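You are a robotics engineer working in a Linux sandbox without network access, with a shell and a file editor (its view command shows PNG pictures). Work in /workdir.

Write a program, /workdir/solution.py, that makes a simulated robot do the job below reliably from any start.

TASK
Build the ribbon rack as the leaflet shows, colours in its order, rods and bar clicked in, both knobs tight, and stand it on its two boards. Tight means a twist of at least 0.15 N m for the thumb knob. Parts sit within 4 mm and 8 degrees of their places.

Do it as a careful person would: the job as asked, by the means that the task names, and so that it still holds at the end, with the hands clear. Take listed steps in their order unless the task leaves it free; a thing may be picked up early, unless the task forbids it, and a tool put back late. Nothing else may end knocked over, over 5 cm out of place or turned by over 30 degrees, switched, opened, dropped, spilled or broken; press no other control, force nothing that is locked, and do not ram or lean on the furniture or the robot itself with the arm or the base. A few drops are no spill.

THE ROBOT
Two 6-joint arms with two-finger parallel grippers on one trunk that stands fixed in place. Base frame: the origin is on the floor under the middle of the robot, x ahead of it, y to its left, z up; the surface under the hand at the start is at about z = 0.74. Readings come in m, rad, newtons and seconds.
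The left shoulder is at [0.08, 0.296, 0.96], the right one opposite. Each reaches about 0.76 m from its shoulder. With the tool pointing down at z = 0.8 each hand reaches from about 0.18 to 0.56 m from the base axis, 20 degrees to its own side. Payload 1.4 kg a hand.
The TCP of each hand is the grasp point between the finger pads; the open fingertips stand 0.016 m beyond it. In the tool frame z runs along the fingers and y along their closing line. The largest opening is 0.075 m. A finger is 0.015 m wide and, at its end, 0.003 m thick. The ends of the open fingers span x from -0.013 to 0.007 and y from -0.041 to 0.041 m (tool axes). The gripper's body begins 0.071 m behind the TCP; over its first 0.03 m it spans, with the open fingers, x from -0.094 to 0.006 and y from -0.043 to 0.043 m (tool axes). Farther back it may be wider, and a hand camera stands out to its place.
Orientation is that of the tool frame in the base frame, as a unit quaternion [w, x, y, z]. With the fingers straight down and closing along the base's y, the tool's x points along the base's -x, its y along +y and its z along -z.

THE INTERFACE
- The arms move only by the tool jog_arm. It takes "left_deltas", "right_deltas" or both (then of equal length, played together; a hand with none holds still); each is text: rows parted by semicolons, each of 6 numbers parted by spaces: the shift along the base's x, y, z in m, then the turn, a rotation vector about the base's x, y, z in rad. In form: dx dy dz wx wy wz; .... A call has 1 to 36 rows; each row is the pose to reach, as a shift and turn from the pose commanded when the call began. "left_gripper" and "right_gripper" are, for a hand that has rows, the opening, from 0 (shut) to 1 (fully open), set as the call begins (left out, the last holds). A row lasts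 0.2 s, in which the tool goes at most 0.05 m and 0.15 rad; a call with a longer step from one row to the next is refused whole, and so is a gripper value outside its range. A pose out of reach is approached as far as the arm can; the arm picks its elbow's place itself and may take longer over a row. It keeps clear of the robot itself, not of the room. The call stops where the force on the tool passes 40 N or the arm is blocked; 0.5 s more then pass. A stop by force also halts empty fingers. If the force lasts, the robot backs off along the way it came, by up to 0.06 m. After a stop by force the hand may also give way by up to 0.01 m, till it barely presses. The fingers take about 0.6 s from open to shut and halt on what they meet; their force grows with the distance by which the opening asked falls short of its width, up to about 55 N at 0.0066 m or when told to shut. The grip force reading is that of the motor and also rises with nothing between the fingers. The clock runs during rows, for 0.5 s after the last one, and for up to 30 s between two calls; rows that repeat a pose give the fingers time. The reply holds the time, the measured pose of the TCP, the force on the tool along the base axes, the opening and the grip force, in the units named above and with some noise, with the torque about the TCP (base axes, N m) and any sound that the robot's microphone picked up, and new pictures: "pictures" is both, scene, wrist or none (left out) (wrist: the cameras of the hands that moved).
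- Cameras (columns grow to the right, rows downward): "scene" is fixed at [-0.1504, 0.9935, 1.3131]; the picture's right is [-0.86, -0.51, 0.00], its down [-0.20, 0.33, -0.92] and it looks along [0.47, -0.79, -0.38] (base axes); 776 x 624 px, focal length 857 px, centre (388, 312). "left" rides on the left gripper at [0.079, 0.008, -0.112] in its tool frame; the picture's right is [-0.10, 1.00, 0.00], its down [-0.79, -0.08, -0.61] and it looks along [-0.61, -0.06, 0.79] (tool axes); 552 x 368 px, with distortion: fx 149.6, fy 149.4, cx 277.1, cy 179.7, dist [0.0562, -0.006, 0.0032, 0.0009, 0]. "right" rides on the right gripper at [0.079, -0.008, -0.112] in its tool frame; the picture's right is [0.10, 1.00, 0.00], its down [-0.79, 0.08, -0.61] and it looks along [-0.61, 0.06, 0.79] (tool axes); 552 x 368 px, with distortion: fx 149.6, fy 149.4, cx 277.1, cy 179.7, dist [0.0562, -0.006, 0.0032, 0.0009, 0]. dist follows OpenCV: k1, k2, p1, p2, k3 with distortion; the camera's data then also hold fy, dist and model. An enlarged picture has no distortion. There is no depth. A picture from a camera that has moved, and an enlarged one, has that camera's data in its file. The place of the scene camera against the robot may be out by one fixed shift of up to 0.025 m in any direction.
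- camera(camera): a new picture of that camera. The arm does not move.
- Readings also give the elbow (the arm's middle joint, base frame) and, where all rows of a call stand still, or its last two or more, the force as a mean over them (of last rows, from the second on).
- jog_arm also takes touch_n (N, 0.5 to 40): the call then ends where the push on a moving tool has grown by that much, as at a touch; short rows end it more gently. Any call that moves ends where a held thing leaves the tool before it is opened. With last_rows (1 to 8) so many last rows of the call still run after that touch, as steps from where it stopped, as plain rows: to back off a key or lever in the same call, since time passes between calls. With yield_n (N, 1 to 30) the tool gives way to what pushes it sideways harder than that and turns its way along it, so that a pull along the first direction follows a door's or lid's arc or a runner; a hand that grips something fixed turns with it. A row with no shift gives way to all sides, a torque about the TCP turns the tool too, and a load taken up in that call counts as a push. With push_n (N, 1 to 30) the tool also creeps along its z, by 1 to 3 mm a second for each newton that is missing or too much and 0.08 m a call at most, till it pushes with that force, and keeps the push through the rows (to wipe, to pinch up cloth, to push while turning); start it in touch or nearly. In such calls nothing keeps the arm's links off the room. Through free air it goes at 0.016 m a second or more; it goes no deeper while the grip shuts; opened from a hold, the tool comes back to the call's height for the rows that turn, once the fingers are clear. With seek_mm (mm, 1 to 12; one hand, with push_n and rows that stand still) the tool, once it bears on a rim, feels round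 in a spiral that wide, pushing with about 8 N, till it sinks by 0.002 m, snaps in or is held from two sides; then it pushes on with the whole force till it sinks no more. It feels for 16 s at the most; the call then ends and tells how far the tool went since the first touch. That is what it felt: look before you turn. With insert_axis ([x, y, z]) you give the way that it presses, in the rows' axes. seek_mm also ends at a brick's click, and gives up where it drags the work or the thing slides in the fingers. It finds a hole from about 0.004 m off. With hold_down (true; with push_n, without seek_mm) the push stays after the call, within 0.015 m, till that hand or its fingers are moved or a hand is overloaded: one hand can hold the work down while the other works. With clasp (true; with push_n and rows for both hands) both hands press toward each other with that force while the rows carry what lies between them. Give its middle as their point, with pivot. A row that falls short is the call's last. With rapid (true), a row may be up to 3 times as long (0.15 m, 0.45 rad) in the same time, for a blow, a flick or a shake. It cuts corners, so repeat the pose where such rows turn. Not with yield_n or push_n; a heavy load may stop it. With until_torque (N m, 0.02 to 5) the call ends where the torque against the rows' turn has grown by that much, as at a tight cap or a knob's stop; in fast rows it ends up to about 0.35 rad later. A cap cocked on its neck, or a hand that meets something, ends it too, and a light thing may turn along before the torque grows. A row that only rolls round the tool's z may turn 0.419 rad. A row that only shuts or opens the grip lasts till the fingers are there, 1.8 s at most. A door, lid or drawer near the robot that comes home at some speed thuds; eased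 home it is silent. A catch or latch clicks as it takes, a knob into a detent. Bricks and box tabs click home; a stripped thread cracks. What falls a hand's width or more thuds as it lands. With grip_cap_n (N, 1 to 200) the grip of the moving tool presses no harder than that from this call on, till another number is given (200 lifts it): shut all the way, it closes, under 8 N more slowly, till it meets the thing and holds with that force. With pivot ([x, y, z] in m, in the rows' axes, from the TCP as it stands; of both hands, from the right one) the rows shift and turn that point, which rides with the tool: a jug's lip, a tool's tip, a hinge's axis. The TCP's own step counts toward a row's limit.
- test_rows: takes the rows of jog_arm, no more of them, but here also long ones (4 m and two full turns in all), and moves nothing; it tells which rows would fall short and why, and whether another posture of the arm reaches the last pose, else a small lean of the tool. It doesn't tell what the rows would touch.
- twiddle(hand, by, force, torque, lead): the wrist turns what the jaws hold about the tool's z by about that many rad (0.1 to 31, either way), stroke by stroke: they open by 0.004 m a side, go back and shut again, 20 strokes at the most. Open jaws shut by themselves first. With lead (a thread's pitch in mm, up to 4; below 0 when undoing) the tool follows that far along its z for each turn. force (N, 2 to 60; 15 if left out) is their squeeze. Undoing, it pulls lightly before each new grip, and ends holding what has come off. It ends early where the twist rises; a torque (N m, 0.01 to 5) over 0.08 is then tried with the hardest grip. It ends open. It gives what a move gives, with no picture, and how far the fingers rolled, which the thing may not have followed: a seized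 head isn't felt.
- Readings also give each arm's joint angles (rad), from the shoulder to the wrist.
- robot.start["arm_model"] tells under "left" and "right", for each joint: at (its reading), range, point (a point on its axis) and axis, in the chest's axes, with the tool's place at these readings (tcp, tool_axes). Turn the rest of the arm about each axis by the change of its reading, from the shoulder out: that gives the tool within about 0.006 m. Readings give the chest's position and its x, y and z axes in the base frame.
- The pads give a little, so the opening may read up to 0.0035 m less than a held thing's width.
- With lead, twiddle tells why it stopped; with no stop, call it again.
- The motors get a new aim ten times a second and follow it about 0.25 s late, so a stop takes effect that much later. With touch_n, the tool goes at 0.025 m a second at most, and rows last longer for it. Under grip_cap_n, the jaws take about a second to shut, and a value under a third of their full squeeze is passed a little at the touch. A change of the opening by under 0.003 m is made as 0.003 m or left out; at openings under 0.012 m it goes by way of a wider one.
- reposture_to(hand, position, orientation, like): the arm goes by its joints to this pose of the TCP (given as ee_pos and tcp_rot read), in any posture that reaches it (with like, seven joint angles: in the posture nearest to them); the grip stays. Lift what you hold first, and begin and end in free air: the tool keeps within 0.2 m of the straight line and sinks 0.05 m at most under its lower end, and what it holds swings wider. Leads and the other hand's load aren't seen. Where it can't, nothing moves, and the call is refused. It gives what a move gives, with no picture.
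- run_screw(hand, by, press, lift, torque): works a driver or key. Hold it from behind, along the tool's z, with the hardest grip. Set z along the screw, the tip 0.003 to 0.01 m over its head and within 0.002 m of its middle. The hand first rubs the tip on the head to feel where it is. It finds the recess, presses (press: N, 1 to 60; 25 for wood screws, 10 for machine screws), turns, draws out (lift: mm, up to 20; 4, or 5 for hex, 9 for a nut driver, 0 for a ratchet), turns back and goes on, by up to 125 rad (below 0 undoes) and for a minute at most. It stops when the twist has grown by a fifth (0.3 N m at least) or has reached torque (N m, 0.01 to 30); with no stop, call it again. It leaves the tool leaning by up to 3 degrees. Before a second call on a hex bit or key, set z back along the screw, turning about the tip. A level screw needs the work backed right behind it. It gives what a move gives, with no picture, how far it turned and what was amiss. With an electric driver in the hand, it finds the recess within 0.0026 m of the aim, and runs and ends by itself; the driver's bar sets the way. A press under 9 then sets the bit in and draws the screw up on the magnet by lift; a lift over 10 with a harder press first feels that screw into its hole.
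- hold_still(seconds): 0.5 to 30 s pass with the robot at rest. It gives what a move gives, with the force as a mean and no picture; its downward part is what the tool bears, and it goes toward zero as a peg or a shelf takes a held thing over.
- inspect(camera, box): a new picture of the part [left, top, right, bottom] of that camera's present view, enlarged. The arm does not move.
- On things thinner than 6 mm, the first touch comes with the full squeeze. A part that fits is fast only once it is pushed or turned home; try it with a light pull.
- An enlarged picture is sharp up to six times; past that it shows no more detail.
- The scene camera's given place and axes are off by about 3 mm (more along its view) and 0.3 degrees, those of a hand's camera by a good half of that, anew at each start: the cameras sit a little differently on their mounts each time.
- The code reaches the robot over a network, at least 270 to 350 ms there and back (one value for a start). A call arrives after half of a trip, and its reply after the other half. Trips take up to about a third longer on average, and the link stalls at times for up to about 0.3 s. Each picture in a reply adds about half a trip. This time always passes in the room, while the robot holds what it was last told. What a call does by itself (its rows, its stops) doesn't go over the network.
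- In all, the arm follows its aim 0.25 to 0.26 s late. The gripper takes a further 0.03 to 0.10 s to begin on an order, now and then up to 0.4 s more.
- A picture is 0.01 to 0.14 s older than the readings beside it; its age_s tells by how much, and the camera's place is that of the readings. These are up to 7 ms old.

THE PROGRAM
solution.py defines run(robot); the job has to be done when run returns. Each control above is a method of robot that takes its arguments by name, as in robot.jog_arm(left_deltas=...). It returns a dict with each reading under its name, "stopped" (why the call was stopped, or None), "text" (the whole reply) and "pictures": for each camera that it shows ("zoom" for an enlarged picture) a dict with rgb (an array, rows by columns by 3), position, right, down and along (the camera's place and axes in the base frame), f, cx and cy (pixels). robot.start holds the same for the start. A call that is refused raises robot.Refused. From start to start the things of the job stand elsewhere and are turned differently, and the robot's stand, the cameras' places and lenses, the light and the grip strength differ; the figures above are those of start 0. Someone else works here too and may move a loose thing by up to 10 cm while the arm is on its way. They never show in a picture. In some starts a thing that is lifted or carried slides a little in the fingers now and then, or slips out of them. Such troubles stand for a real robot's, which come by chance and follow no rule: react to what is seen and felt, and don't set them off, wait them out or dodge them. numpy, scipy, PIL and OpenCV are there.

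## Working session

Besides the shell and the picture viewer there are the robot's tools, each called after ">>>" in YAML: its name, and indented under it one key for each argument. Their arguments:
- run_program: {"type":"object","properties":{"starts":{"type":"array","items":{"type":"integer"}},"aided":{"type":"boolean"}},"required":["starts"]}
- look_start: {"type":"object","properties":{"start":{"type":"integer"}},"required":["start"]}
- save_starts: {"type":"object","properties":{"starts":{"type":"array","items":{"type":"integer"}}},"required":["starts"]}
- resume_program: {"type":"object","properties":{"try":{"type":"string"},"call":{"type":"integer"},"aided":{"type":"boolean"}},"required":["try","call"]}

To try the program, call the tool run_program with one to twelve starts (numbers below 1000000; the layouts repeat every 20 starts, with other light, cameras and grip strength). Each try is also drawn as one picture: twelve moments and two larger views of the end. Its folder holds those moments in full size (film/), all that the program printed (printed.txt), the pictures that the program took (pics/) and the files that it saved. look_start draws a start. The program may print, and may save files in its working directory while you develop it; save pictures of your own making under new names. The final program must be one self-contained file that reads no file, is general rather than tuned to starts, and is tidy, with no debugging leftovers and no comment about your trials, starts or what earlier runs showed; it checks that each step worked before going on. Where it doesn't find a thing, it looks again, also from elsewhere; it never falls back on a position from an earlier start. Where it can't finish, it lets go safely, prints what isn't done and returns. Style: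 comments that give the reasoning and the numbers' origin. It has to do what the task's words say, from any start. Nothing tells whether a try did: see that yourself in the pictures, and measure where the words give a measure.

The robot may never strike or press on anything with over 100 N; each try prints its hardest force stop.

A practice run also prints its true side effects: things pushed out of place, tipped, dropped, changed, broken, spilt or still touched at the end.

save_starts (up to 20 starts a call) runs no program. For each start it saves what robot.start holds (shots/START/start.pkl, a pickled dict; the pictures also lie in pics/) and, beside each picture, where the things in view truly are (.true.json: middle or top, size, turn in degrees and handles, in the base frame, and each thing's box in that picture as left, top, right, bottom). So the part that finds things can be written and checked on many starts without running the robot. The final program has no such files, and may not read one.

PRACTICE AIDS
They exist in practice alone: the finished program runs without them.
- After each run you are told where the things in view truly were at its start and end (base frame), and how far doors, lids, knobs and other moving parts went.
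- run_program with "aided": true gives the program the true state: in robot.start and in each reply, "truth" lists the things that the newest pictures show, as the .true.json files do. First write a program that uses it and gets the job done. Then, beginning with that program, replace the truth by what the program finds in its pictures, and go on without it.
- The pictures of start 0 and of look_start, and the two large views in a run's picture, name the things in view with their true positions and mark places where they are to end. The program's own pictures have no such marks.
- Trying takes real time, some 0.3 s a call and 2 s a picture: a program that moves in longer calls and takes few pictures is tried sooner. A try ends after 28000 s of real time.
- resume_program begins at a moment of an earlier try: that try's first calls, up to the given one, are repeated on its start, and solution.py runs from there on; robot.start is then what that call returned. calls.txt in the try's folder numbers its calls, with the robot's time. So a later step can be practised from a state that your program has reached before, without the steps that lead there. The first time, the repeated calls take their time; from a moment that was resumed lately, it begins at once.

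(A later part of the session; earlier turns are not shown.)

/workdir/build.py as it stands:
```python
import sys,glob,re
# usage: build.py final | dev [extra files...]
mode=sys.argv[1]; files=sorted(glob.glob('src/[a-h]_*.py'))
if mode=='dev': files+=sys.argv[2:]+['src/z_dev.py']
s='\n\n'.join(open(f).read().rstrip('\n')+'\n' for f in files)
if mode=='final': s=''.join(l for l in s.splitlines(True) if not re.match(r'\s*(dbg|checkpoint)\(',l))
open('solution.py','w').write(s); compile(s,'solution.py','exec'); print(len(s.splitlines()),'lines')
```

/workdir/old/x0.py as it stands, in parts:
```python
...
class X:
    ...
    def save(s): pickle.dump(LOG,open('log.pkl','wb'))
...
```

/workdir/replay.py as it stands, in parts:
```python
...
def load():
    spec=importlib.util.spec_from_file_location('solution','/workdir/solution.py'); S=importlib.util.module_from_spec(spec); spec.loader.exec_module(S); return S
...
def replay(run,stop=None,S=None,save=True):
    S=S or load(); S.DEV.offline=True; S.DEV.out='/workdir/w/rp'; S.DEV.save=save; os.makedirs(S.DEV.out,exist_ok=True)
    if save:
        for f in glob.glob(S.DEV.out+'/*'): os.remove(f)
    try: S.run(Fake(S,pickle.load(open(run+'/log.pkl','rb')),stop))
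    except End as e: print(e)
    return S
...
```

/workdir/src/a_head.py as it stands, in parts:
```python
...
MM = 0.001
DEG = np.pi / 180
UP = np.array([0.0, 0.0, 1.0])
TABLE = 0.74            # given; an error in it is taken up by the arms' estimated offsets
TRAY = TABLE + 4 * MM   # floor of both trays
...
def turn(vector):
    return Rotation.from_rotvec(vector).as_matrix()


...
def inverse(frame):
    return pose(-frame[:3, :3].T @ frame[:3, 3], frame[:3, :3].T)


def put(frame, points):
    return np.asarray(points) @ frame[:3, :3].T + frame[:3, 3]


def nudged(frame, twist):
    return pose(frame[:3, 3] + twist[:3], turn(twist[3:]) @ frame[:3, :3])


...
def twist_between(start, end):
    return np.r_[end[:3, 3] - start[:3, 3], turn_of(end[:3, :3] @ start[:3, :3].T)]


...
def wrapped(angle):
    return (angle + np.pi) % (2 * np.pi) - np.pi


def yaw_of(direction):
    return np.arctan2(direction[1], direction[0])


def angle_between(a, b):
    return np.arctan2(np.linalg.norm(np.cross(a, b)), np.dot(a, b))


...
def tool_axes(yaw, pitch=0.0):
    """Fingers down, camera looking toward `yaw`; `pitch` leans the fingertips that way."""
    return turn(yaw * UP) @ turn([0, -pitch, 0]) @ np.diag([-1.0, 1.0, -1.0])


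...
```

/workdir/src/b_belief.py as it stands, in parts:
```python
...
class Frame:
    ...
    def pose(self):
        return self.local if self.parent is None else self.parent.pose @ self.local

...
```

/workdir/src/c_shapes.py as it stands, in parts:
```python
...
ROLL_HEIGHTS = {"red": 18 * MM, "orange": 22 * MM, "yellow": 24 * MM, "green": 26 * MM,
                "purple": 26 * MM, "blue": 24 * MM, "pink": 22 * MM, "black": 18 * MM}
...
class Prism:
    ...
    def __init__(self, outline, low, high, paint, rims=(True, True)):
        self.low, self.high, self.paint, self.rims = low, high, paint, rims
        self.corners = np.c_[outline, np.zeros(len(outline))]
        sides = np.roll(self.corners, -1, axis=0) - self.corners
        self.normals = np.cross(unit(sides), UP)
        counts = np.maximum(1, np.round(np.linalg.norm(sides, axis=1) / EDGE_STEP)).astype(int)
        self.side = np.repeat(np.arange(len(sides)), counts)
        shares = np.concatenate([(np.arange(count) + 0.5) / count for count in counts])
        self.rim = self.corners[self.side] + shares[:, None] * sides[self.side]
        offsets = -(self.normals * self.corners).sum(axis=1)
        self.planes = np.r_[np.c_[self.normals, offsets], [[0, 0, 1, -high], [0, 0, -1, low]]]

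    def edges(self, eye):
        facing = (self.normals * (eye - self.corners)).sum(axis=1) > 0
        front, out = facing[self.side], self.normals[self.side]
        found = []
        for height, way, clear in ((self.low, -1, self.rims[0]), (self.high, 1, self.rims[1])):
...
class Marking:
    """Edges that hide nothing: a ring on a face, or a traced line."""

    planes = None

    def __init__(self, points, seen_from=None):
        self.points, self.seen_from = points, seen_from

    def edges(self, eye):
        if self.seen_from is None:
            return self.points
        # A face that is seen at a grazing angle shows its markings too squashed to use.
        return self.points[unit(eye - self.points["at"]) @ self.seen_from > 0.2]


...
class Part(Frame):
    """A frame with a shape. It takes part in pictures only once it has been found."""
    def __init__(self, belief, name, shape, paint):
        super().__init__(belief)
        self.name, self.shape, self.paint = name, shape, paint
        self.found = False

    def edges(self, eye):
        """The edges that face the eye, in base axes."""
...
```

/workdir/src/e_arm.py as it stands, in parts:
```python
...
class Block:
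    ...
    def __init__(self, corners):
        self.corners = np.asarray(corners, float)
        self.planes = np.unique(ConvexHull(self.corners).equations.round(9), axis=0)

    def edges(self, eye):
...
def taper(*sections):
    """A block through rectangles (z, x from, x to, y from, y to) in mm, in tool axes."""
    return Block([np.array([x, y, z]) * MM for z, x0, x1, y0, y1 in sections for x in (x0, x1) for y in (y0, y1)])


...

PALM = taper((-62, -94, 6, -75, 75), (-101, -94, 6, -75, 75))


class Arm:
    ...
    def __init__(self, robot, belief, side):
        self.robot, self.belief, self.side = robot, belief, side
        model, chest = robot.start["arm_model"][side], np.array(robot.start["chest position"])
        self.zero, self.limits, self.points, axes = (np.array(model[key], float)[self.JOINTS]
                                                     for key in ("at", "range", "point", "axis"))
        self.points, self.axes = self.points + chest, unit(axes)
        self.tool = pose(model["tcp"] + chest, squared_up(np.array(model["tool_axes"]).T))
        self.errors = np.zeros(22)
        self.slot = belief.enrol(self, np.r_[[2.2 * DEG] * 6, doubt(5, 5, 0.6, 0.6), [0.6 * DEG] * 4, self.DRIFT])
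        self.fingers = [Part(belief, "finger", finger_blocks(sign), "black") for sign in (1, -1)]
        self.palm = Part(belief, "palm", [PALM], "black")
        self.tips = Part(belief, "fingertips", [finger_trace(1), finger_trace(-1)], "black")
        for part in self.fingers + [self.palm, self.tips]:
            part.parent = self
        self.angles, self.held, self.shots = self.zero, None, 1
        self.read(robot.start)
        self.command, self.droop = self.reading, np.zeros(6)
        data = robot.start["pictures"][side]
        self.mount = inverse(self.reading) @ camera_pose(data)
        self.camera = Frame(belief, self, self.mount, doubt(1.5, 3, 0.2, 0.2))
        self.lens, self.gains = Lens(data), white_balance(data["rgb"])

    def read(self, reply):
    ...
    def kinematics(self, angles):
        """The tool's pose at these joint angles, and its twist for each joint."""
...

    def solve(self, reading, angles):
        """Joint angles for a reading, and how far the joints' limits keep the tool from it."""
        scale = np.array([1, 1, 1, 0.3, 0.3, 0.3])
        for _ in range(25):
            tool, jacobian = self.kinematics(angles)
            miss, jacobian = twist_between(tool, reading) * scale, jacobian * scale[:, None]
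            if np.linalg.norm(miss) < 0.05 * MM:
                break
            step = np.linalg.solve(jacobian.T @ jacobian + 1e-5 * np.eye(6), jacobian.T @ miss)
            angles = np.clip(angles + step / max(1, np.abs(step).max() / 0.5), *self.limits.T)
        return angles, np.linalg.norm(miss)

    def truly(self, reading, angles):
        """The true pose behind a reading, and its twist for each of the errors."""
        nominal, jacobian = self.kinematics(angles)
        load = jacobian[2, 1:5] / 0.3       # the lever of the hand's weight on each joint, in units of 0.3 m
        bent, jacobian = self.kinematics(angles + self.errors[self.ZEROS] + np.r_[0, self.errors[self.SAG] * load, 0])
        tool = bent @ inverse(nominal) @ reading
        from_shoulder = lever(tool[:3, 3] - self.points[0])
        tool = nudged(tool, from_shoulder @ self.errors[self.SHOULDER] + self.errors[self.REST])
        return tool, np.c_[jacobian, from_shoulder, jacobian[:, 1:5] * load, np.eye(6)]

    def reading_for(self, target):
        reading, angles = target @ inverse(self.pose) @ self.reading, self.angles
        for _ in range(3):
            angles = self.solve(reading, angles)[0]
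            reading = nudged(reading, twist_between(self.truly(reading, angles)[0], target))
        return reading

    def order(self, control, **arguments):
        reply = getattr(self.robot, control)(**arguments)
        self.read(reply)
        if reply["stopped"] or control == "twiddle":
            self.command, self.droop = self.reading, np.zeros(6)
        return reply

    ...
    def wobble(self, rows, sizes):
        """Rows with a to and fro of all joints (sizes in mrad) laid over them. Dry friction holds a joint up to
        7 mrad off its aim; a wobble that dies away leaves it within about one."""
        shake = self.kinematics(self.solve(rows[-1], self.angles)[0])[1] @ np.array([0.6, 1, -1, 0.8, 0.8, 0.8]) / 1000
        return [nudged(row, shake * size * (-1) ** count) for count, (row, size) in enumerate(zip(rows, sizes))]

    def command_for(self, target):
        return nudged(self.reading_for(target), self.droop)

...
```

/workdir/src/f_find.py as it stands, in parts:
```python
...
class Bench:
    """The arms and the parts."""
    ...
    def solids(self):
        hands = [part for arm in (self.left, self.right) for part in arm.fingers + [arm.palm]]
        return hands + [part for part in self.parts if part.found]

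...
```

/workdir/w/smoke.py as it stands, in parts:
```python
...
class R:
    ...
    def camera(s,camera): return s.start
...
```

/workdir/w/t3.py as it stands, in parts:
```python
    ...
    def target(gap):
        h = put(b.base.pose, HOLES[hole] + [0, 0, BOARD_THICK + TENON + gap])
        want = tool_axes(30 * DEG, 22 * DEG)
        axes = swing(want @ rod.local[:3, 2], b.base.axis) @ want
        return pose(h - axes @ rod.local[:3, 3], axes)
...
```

```bash
cd /workdir && cat > w/lay.py <<'E'
import pickle,json,glob,numpy as np
def layout(n):
    T={}
    for f in glob.glob(f'/workdir/shots/{n}/pics/*.true.json'):
        for t in json.load(open(f))['things']:
            if 'centre' in t: T[(t['name'],tuple(np.round(t['centre'],3)))]=t
    out={}
    for (nm,_),t in T.items(): out.setdefault(nm,[]).append(t)
    return out
if __name__=='__main__':
  np.set_printoptions(precision=2,suppress=True,linewidth=200)
  for n in range(20):
    L=layout(n)
    if n==0: print({k:(len(v),v[0]['size']) for k,v in L.items()})
    g=lambda nm:[np.array(t['centre']) for t in L.get(nm,[])]
    R=np.array(g('ribbon roll'))
    print(n,'base',g('rack end board')[0][:2],L['rack end board'][0]['yaw'],'rolls x %.2f-%.2f y %.2f-%.2f'%(R[:,0].min(),R[:,0].max(),R[:,1].min(),R[:,1].max()),'lid',*[a[:2] for a in g('closing board')],'bar',*[a[:2] for a in g('guide bar')],'knobs',*g('thumb knob'))
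E
python w/lay.py; python - <<'E'
import pickle,sys
sys.path.insert(0,'/workdir')
log=pickle.load(open('/workdir/runs/013_start14/log.pkl','rb'))
print(log[166][2]['text'])
E
```

```text
{'rack end board': (1, [0.058, 0.172, 0.014]), 'closing board': (1, [0.058, 0.172, 0.014]), 'ribbon roll': (8, [0.052, 0.052, 0.018]), 'reel rod': (2, [0.012, 0.012, 0.129]), 'thumb knob': (2, [0.026, 0.025, 0.015]), 'guide bar': (1, [0.011, 0.011, 0.116]), 'reel tray': (1, [0.18, 0.335, 0.011])}
0 base [0.43 0.01] 135.0 rolls x 0.27-0.52 y 0.19-0.28 lid [ 0.39 -0.15] bar [ 0.53 -0.13] knobs [ 0.4  -0.26  0.75] [ 0.47 -0.24  0.75]
1 base [ 0.47 -0.08] 115.0 rolls x 0.28-0.53 y 0.08-0.17 lid [ 0.38 -0.25] bar [ 0.52 -0.24] knobs [ 0.5  -0.44  0.75] [ 0.46 -0.34  0.75]
2 base [0.51 0.01] -83.0 rolls x 0.31-0.56 y 0.15-0.24 lid [ 0.4  -0.19] bar [ 0.54 -0.17] knobs [ 0.48 -0.27  0.75] [ 0.35 -0.38  0.75]
3 base [0.45 0.09] 31.0 rolls x 0.27-0.52 y 0.25-0.34 lid [ 0.36 -0.1 ] bar [ 0.51 -0.08] knobs [ 0.33 -0.2   0.75] [ 0.46 -0.19  0.75]
4 base [0.47 0.02] -104.0 rolls x 0.26-0.51 y 0.17-0.27 lid [ 0.36 -0.12] bar [ 0.51 -0.12] knobs [ 0.36 -0.26  0.75] [ 0.55 -0.32  0.75]
5 base [ 0.42 -0.09] -11.0 rolls x 0.22-0.47 y 0.07-0.17 lid [ 0.31 -0.26] bar [ 0.45 -0.23] knobs [ 0.5  -0.43  0.75] [ 0.31 -0.44  0.75]
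6 base [ 0.33 -0.01] -139.0 rolls x 0.21-0.47 y 0.17-0.28 lid [ 0.29 -0.17] bar [ 0.43 -0.16] knobs [ 0.36 -0.25  0.75] [ 0.26 -0.36  0.75]
7 base [0.41 0.03] 171.0 rolls x 0.21-0.46 y 0.19-0.28 lid [ 0.34 -0.16] bar [ 0.48 -0.15] knobs [ 0.36 -0.33  0.75] [ 0.3  -0.34  0.75]
8 base [0.41 0.02] -105.0 rolls x 0.27-0.52 y 0.18-0.28 lid [ 0.38 -0.13] bar [ 0.53 -0.13] knobs [ 0.41 -0.24  0.75] [ 0.28 -0.35  0.75]
9 base [ 0.34 -0.08] 95.0 rolls x 0.22-0.47 y 0.13-0.23 lid [ 0.29 -0.21] bar [ 0.43 -0.18] knobs [ 0.52 -0.34  0.75] [ 0.35 -0.38  0.75]
10 base [ 0.3  -0.04] -49.0 rolls x 0.23-0.48 y 0.12-0.21 lid [ 0.31 -0.19] bar [ 0.45 -0.17] knobs [ 0.24 -0.28  0.75] [ 0.36 -0.41  0.75]
11 base [ 0.29 -0.08] -38.0 rolls x 0.23-0.48 y 0.08-0.17 lid [ 0.31 -0.27] bar [ 0.46 -0.25] knobs [ 0.32 -0.44  0.75] [ 0.23 -0.45  0.75]
12 base [ 0.38 -0.05] 108.0 rolls x 0.26-0.51 y 0.11-0.20 lid [ 0.35 -0.22] bar [ 0.5  -0.21] knobs [ 0.54 -0.44  0.75] [ 0.41 -0.46  0.75]
13 base [ 0.48 -0.04] 158.0 rolls x 0.27-0.52 y 0.13-0.23 lid [ 0.33 -0.2 ] bar [ 0.48 -0.18] knobs [ 0.53 -0.36  0.75] [ 0.44 -0.41  0.75]
14 base [0.34 0.01] -67.0 rolls x 0.23-0.47 y 0.17-0.25 lid [ 0.31 -0.21] bar [ 0.45 -0.19] knobs [ 0.29 -0.42  0.75] [ 0.51 -0.34  0.75]
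15 base [ 0.4  -0.04] 79.0 rolls x 0.26-0.52 y 0.21-0.33 lid [ 0.35 -0.17] bar [ 0.49 -0.14] knobs [ 0.32 -0.24  0.75] [ 0.36 -0.37  0.75]
16 base [0.36 0.02] 142.0 rolls x 0.23-0.47 y 0.21-0.30 lid [ 0.32 -0.15] bar [ 0.46 -0.14] knobs [ 0.23 -0.33  0.75] [ 0.25 -0.25  0.75]
17 base [0.42 0.01] -1.0 rolls x 0.28-0.52 y 0.17-0.27 lid [ 0.36 -0.22] bar [ 0.51 -0.2 ] knobs [ 0.49 -0.39  0.75] [ 0.31 -0.28  0.75]
18 base [ 0.55 -0.04] -139.0 rolls x 0.32-0.57 y 0.14-0.25 lid [ 0.39 -0.21] bar [ 0.53 -0.19] knobs [ 0.4  -0.27  0.75] [ 0.41 -0.32  0.75]
19 base [ 0.39 -0.01] 35.0 rolls x 0.22-0.47 y 0.17-0.26 lid [ 0.31 -0.18] bar [ 0.46 -0.17] knobs [ 0.24 -0.41  0.75] [ 0.32 -0.37  0.75]
time: 406.0
left_ee_pos: [0.2252, 0.1552, 0.7937]
left_tcp_rot: [0.179, 0.017, 0.983, -0.02]
left_wrist_force: [-0.5, 0.7, 0.5]
left_torque: [0.0, -0.02, -0.02]
left_gripper_width: 0.0684
left_gripper_force: 0.1
left_joint angles: [0.752, -0.026, 0.0, 2.683, 0.187, 1.78, 0.686]
left_elbow: [0.0692, 0.291, 1.224]
left hand out of reach, approached as far as the arm can: row 1 (row 1: the arm would meet the robot's body; short by 0.006 m and 0.0 rad)
right_ee_pos: [0.2995, -0.2826, 0.9677]
right_tcp_rot: [0.095, -0.01, 0.995, -0.013]
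right_wrist_force: [-0.6, -0.6, -1.1]
right_torque: [-0.01, 0.02, -0.01]
right_gripper_width: 0.075
right_gripper_force: 0.0
right_joint angles: [0.087, -0.127, 0.0, 1.977, 1.105, 1.611, 0.065]
right_elbow: [0.0471, -0.3009, 1.2219]
left joints allow a turn about the tool's z of: [0.524, -0.524]
chest position: [0.0, 0.0001, 0.9599]
chest axes: [[1.0, 0.0, 0.0], [0.0, 1.0, 0.0], [0.0, 0.0, 1.0]]
```

View /workdir/start0/pics/000_scene.png

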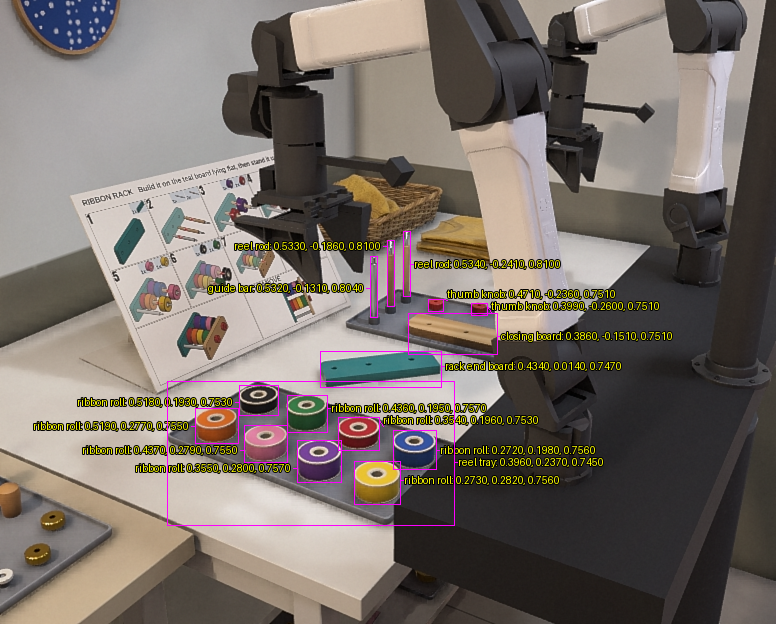

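```bash
cd /workdir && cp -r src old/src_ctx3 && python - <<'E'
import re
def sub(f,a,b,n=1):
    s=open(f).read(); assert s.count(a)>=1,(f,a); open(f,'w').write(s.replace(a,b) if n==0 else s.replace(a,b,n))
# shapes: skins for the planner
f='src/c_shapes.py'
sub(f,'''        self.planes = np.r_[np.c_[self.normals, offsets], [[0, 0, 1, -high], [0, 0, -1, low]]]
''','''        self.planes = np.r_[np.c_[self.normals, offsets], [[0, 0, 1, -high], [0, 0, -1, low]]]
        # The skin is a sparse set of points on the surface, for measuring how near a hand comes.
        loop = self.rim[::4]
        self.skin = np.concatenate([loop + z * UP for z in np.linspace(low, high, 2 + int((high - low) / (8 * MM)))]
                                   + [loop[::2] * share + high * UP for share in (0.2, 0.6)])
''')
sub(f,'''    planes = None

    def __init__(self, points, seen_from=None):''','''    planes, skin = None, np.zeros((0, 3))

    def __init__(self, points, seen_from=None):''')
sub(f,'''        self.found = False

    def edges''','''        self.skin = np.concatenate([piece.skin for piece in shape])
        self.found = False

    def edges''')
f='src/e_arm.py'
sub(f,'''        self.planes = np.unique(ConvexHull(self.corners).equations.round(9), axis=0)
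''','''        hull = ConvexHull(self.corners)
        self.planes = np.unique(hull.equations.round(9), axis=0)
        self.skin = (np.random.default_rng(0).dirichlet([0.4] * 3, 24) @ self.corners[hull.simplices]).reshape(-1, 3)
''')
sub(f,'''PALM = taper((-62, -94, 6, -75, 75), (-101, -94, 6, -75, 75))
''','''# The rest of a hand: the palm with the fingers' rails, the wrist with its motor, and the camera.
BODY = [taper((-62, -94, 6, -75, 75), (-101, -94, 6, -75, 75)),
        taper((-101, -80, -6, -37, 37), (-190, -125, -6, -37, 37), (-270, -85, -6, -37, 37)),
        taper((-97, 64, 96, -22, 22), (-132, 64, 100, -22, 22))]
''')
sub(f,'''self.palm = Part(belief, "palm", [PALM], "black")''','''self.body = Part(belief, "hand", BODY[:2], "black")''')
sub(f,'[self.palm, self.tips]','[self.body, self.tips]')
sub(f,'''    def reading_for(self, target):
        reading, angles = target @ inverse(self.pose) @ self.reading, self.angles
        for _ in range(3):
            angles = self.solve(reading, angles)[0]
            reading = nudged(reading, twist_between(self.truly(reading, angles)[0], target))
        return reading
''','''    def posture(self, target):
        """The reading and the joint angles at which the tool truly is at `target`, and how far it would fall short."""
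        bearing = yaw_of(target[:3, 3] - self.points[0])
        reading, angles = target, np.array([-bearing, 0.4, 1.6, 1.0, np.pi / 2, 0])
        for _ in range(3):
            angles, short = self.solve(reading, angles)
            if short > 40 * MM:
                break
            reading = nudged(reading, twist_between(self.truly(reading, angles)[0], target))
        return reading, angles, short

    def leeway(self, target):
        """How far (rad) the joints stay from their limits at this pose; below zero if it is out of reach. A nearly
        straight elbow counts as a limit, as small corrections would need large swings of it."""
        _, angles, short = self.posture(target)
        spare = min((angles - self.limits[:, 0]).min(), (self.limits[:, 1] - angles).min(), angles[2] - 0.4)
        return spare - short / (20 * MM)
''')
sub(f,'nudged(self.reading_for(target), self.droop)','nudged(self.posture(target)[0], self.droop)')
sub('src/f_find.py','[arm.palm]','[arm.body]')
E
cat > w/mock.py <<'E'
# offline kinematic stand-in: true poses from the saved layouts, perfect looks
import sys,pickle,numpy as np
sys.path.insert(0,'/workdir'); sys.path.insert(0,'/workdir/w')
import replay, lay
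S=replay.load(); globals().update({k:v for k,v in vars(S).items() if not k.startswith('__')})
class R:
    class Refused(Exception): pass
    def __init__(s,n): s.start=pickle.load(open(f'/workdir/shots/{n}/start.pkl','rb'))
def fill(b,n):
    L=lay.layout(n)
    def P(t,z): return pose([*t['centre'][:2],z],turn(t['yaw']*DEG*UP))
    b.base.local=P(L['rack end board'][0],TABLE); b.lid.local=P(L['closing board'][0],TRAY); b.bar.local=P(L['guide bar'][0],.758)
    for r,t in zip(b.rods,sorted(L['reel rod'],key=lambda t:-t['centre'][1])): r.local=P(t,.758)
    for r,t in zip(b.knobs,L['thumb knob']): r.local=P(t,t['foot_top_z'][0])
    Rr=sorted(L['ribbon roll'],key=lambda t:t['centre'][0])
    for i,pair in enumerate((('blue','yellow'),('red','purple'),('green','pink'),('black','orange'))):
        for c,t in zip(pair,sorted(Rr[2*i:2*i+2],key=lambda t:t['centre'][1])):
            b.rolls[c].local=P(t,TRAY)
            if abs(t['size'][2]-ROLL_HEIGHTS[c])>1e-4: print('layout',n,'colour order differs',c)
    for p in b.parts: p.found=True
    return L
E
cat > w/su.py <<'E'
from mock import *
import time
b=Bench(R(0)); arm=b.left
t=time.time(); print(arm.leeway(pose([.35,.1,.8],tool_axes(0,.2))), time.time()-t)
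def hold(phi,flip,x=-18*MM,y=-60*MM,tilt=0):
    z=np.array([np.cos(phi),np.sin(phi),0]); yy=UP*flip
    A=np.c_[np.cross(yy,z),yy,z]
    return pose(np.array([x,y,113*MM])-8*MM*z,A)
for sx,sy in ((.31,0),(.31,.06),(.31,-.05),(.36,0),(.36,-.05),(.33,.12)):
  for yaw in (-90,-75):
    B=pose([sx,sy,TABLE],turn(yaw*DEG*UP)); out=[]
    for flip in (1,-1):
      for phi in (-15,0,15,30,45):
        H=hold(phi*DEG,flip); l=[]; wx=[]
        for a in (0,30,60,90):
            T=B@pose([29*MM,0,0],turn([0,a*DEG,0]))@pose([-29*MM,0,0])@H
            l.append(arm.leeway(T)); wx.append(min(put(T,k.corners)[:,0].min() for k in BODY))
        out.append('%5.2f/%3.0f'%(min(l),min(wx)*1e3))
      out.append('|')
    print(sx,sy,yaw,*out)
E
echo "def run(robot): pass" > w/empty.py; python build.py dev w/empty.py && cd w && python su.py
```

```text
1087 lines
1.0002569516803297 0.002106189727783203
0.31 0 -90 -16.28/177 -25.62/125 -31.10/ 78 -38.17/ 37 -20.52/ -7 | -4.93/184 -9.22/150 -17.25/117 -26.59/ 93 -35.35/ 58 |
0.31 0 -75 -23.14/122 -36.04/ 75 -28.05/ 35 -18.40/ -9 -10.66/-36 | -8.96/147 -17.01/115 -24.02/ 91 -36.09/ 55 -27.48/ 10 |
0.31 0.06 -90 -22.52/177 -27.92/125 -44.47/ 78 -34.97/ 37 -20.27/ -7 | -3.34/184 -10.16/150 -18.10/117 -28.70/ 93 -20.92/ 58 |
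0.31 0.06 -75 -29.42/122 -42.41/ 75 -23.97/ 35 -26.48/ -9 -18.90/-36 | -10.32/147 -18.31/115 -23.28/ 91 -20.27/ 55 -39.98/ 10 |
0.31 -0.05 -90 -13.03/177 -19.09/125 -21.65/ 78 -19.36/ 37 -13.58/ -7 | -3.54/184 -7.42/150 -13.85/117 -19.50/ 93 -21.67/ 58 |
0.31 -0.05 -75 -18.24/122 -19.73/ 75 -17.86/ 35 -11.17/ -9 -5.91/-36 | -6.91/147 -12.81/115 -18.51/ 91 -19.70/ 55 -17.61/ 10 |
0.36 0 -90 -9.33/227 -17.32/175 -22.26/128 -24.64/ 87 -19.48/ 43 | -2.08/234 -5.25/200 -10.05/167 -17.73/143 -22.82/108 |
0.36 0 -75 -17.06/172 -20.74/125 -21.46/ 85 -17.92/ 41 -10.64/ 14 | -5.06/197 -9.80/165 -17.44/141 -21.12/105 -21.19/ 60 |
0.36 -0.05 -90 -7.59/227 -13.53/175 -18.05/128 -17.88/ 87 -12.69/ 43 | -3.46/234 -3.95/200 -8.10/167 -14.22/143 -18.17/108 |
0.36 -0.05 -75 -12.35/172 -17.07/125 -15.94/ 85 -10.45/ 41 -5.68/ 14 | -3.99/197 -7.55/165 -12.93/141 -17.29/105 -15.52/ 60 |
0.33 0.12 -90 -43.62/197 -33.97/145 -20.93/ 98 -36.45/ 57 -20.15/ 13 | -4.98/204 -1.86/170 -13.28/137 -22.35/113 -16.91/ 78 |
0.33 0.12 -75 -7.48/142 -27.27/ 95 -39.73/ 55 -21.93/ 11 -25.75/-16 | -3.72/167 -14.28/135 -24.35/111 -12.70/ 75 -26.97/ 30 |
```

```bash
cd /workdir && python - <<'E'
import re
def sub(f,a,b):
    s=open(f).read(); assert s.count(a)==1,(f,a,s.count(a)); open(f,'w').write(s.replace(a,b))
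def cut(f,start,end,new):
    s=open(f).read(); i=s.index(start); j=s.index(end,i); open(f,'w').write(s[:i]+new+s[j:])
f='src/e_arm.py'
cut(f,'    def solve(self','    def truly(','''    def solve(self, reading):
        """Joint angles for a reading, and by how much the arm is too short for it. The first joint turns the plane in
        which the next three work; the axes of the last two meet in that plane, at the hub."""
        foot, shoulder, elbow, wrist = self.points[:4]
        hub = self.points[5] + self.axes[5] * np.dot(self.points[4] - self.points[5], self.axes[5])
        upper, fore, last = np.linalg.norm([elbow - shoulder, wrist - elbow, hub - wrist], axis=1)
        kink = self.zero[2] - angle_between(elbow - shoulder, wrist - elbow)
        hub = put(reading @ inverse(self.tool), hub)
        bearing = yaw_of(hub - foot)
        axes = turn(-bearing * UP) @ reading[:3, :3]
        dip = np.pi / 2 + wrapped(np.arctan2(axes[0, 2], axes[2, 2]) - np.pi / 2)
        out = np.linalg.norm((hub - foot)[:2]) - np.linalg.norm((shoulder - foot)[:2]) - last * np.sin(dip)
        rise = hub[2] - shoulder[2] - last * np.cos(dip)
        bend = np.arccos(np.clip((out ** 2 + rise ** 2 - upper ** 2 - fore ** 2) / (2 * upper * fore), -1, 1))
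        lean = np.arctan2(out, rise) - np.arctan2(fore * np.sin(bend), upper + fore * np.cos(bend))
        angles = [-bearing, lean, bend + kink, dip - lean - bend - kink, np.arccos(-axes[1, 2]),
                  np.arctan2(-axes[1, 0], axes[1, 1])]
        return np.array(angles), max(0, np.hypot(out, rise) - upper - fore)

''')
cut(f,'    def posture(self','    def order(','''    def reading_for(self, target, rounds=3):
        reading = target
        for _ in range(rounds):
            reading = nudged(reading, twist_between(self.truly(reading, self.solve(reading)[0])[0], target))
        return reading

    def leeway(self, target):
        """How far (rad) the joints stay from their limits at this pose; below zero if it is out of reach. A nearly
        straight elbow counts as a limit, as small corrections would need large swings of it."""
        angles, short = self.solve(self.reading_for(target, rounds=1))
        spare = min((angles - self.limits[:, 0]).min(), (self.limits[:, 1] - angles).min(), angles[2] - 0.5)
        return spare - short / (50 * MM)

''')
sub(f,'nudged(self.posture(target)[0], self.droop)','nudged(self.reading_for(target), self.droop)')
sub(f,'self.kinematics(self.solve(rows[-1], self.angles)[0])[1]','self.kinematics(self.solve(rows[-1])[0])[1]')
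E
python build.py dev w/empty.py && cd w && cat > su.py <<'E'
from mock import *
import time
b=Bench(R(0))
rng=np.random.default_rng(0)
for arm in (b.left,b.right):
    e=[]
    for i in range(300):
        q=np.array([0,.4,1.6,.6,1.57,0])+rng.uniform(-1,1,6)*[1,.5,.8,.8,1.2,1.8]
        e.append(np.abs(arm.solve(arm.kinematics(q)[0])[0]-q).max())
    print(np.percentile(e,[50,90,100]))
arm=b.left
t=time.time(); print(arm.leeway(pose([.35,.1,.8],tool_axes(0,.2))), time.time()-t)
def hold(phi,flip,x=-18*MM,y=-60*MM,tilt=0):
    z=np.array([np.cos(phi),np.sin(phi),0]); yy=UP*flip
    A=np.c_[np.cross(yy,z),yy,z]
    return pose(np.array([x,y,113*MM])-8*MM*z,A)
for sx,sy,yaw in ((.31,0,-90),(.31,-.05,-90),(.36,0,-90),(.4,-.05,-90),(.45,-.05,-90),(.45,-.05,-60),(.4,-.05,-60),(.4,-.05,-120)):
  for y in (-60,75):
    B=pose([sx,sy,TABLE],turn(yaw*DEG*UP)); out=[]
    for flip in (1,-1):
      for phi in (-30,-15,0,15,30,45):
        H=hold(phi*DEG,flip,y=y*MM); l=[]; wx=[]
        for a in (0,10,30,60,90):
            T=B@pose([29*MM,0,0],turn([0,a*DEG,0]))@pose([-29*MM,0,0])@H
            l.append(arm.leeway(T))
        out.append('%5.2f'%(min(l)))
      out.append('|')
    print(sx,sy,yaw,y,*out)
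E
python su.py
```

```text
1089 lines
[0. 0. 0.]
[2.01 3.21 3.6 ]
1.0004448731589712 0.0007476806640625
0.31 0 -90 -60 -3.06 -0.73 -0.97 -1.12 -1.09 -0.89 | -2.75 -0.31 -0.52 -0.76 -1.00 -1.13 |
0.31 0 -90 75 -2.58 -0.89 -0.33 -0.47 -0.55 -0.53 | -2.73 -1.95 -1.15 -0.37 -0.35 -0.48 |
0.31 -0.05 -90 -60 -0.93 -0.58 -0.75 -0.83 -0.76 -0.60 | -1.68 -1.09 -0.54 -0.60 -0.77 -0.83 |
0.31 -0.05 -90 75 -2.50 -1.69 -0.97 -0.36 -0.40 -0.36 | -3.42 -2.68 -1.93 -1.20 -0.51 -0.36 |
0.36 0 -90 -60 -2.90 -0.49 -0.70 -0.86 -0.90 -0.79 | -2.55 -0.83 -0.32 -0.52 -0.72 -0.87 |
0.36 0 -90 75 -2.50 -1.53 -0.69 -0.28 -0.36 -0.37 | -3.48 -2.66 -1.81 -0.96 -0.16 -0.29 |
0.4 -0.05 -90 -60 -2.69 -1.20 -0.56 -0.51 -0.53 -0.46 | -2.80 -2.11 -1.42 -0.76 -0.42 -0.52 |
0.4 -0.05 -90 75 -3.76 -2.80 -1.96 -1.20 -0.56 -0.15 | -4.74 -3.93 -3.08 -2.23 -1.40 -0.64 |
0.45 -0.05 -90 -60 -2.53 -1.74 -1.02 -0.40 -0.38 -0.34 | -3.49 -2.75 -1.99 -1.25 -0.56 -0.35 |
0.45 -0.05 -90 75 -4.53 -3.50 -2.58 -1.76 -1.05 -0.48 | -5.51 -4.67 -3.78 -2.87 -1.99 -1.15 |
0.45 -0.05 -60 -60 -2.97 -2.68 -2.49 -2.39 -2.39 -2.50 | -3.42 -3.06 -2.76 -2.54 -2.40 -2.37 |
0.45 -0.05 -60 75 -3.98 -3.45 -3.00 -2.65 -2.40 -2.26 | -4.67 -4.12 -3.61 -3.14 -2.73 -2.39 |
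0.4 -0.05 -60 -60 -2.27 -2.05 -1.94 -1.93 -2.02 -2.21 | -2.64 -2.33 -2.11 -1.96 -1.92 -1.99 |
0.4 -0.05 -60 75 -3.16 -2.68 -2.30 -2.01 -1.84 -1.77 | -3.79 -3.28 -2.82 -2.41 -2.07 -1.82 |
0.4 -0.05 -120 -60 -2.27 -2.44 -2.67 -0.47 -0.40 -0.53 | -3.67 -2.97 -2.17  0.07 -0.08 -0.25 |
0.4 -0.05 -120 75 -4.87 -3.98 -3.07 -0.59 -0.57 -0.62 | -6.30 -5.59 -4.77 -1.46 -0.29  0.23 |
```

```bash
cd /workdir && python - <<'E'
import pickle,numpy as np
s=pickle.load(open('shots/0/start.pkl','rb'))
m=s['arm_model']['right']
for k in ('at','range','axis'): print(k,np.round(np.array(m[k]),2).tolist())
E
python - <<'E'
from PIL import Image
import glob
ims=[Image.open(f'/workdir/shots/{n}/pics/000_right.png').convert('RGB') for n in (4,12,13,1,5,18)]
W=Image.new('RGB',(552*3,368*2))
for i,m in enumerate(ims): W.paste(m,((i%3)*552,(i//3)*368))
W.save('/workdir/w/m.png')
E
```

```text
at [-0.42, 0.11, 0.0, 1.79, 1.23, 1.58, -0.42]
range [[-2.58, 3.02], [-1.54, 2.06], [0.0, 0.0], [0.03, 3.05], [-1.54, 1.54], [0.03, 3.11], [-2.06, 2.06]]
axis [[0.0, 0.0, 1.0], [0.41, 0.91, 0.0], [0.0, 0.0, 0.0], [0.41, 0.91, 0.0], [0.41, 0.91, 0.0], [-0.91, 0.41, -0.0], [0.0, -0.01, -1.0]]
```

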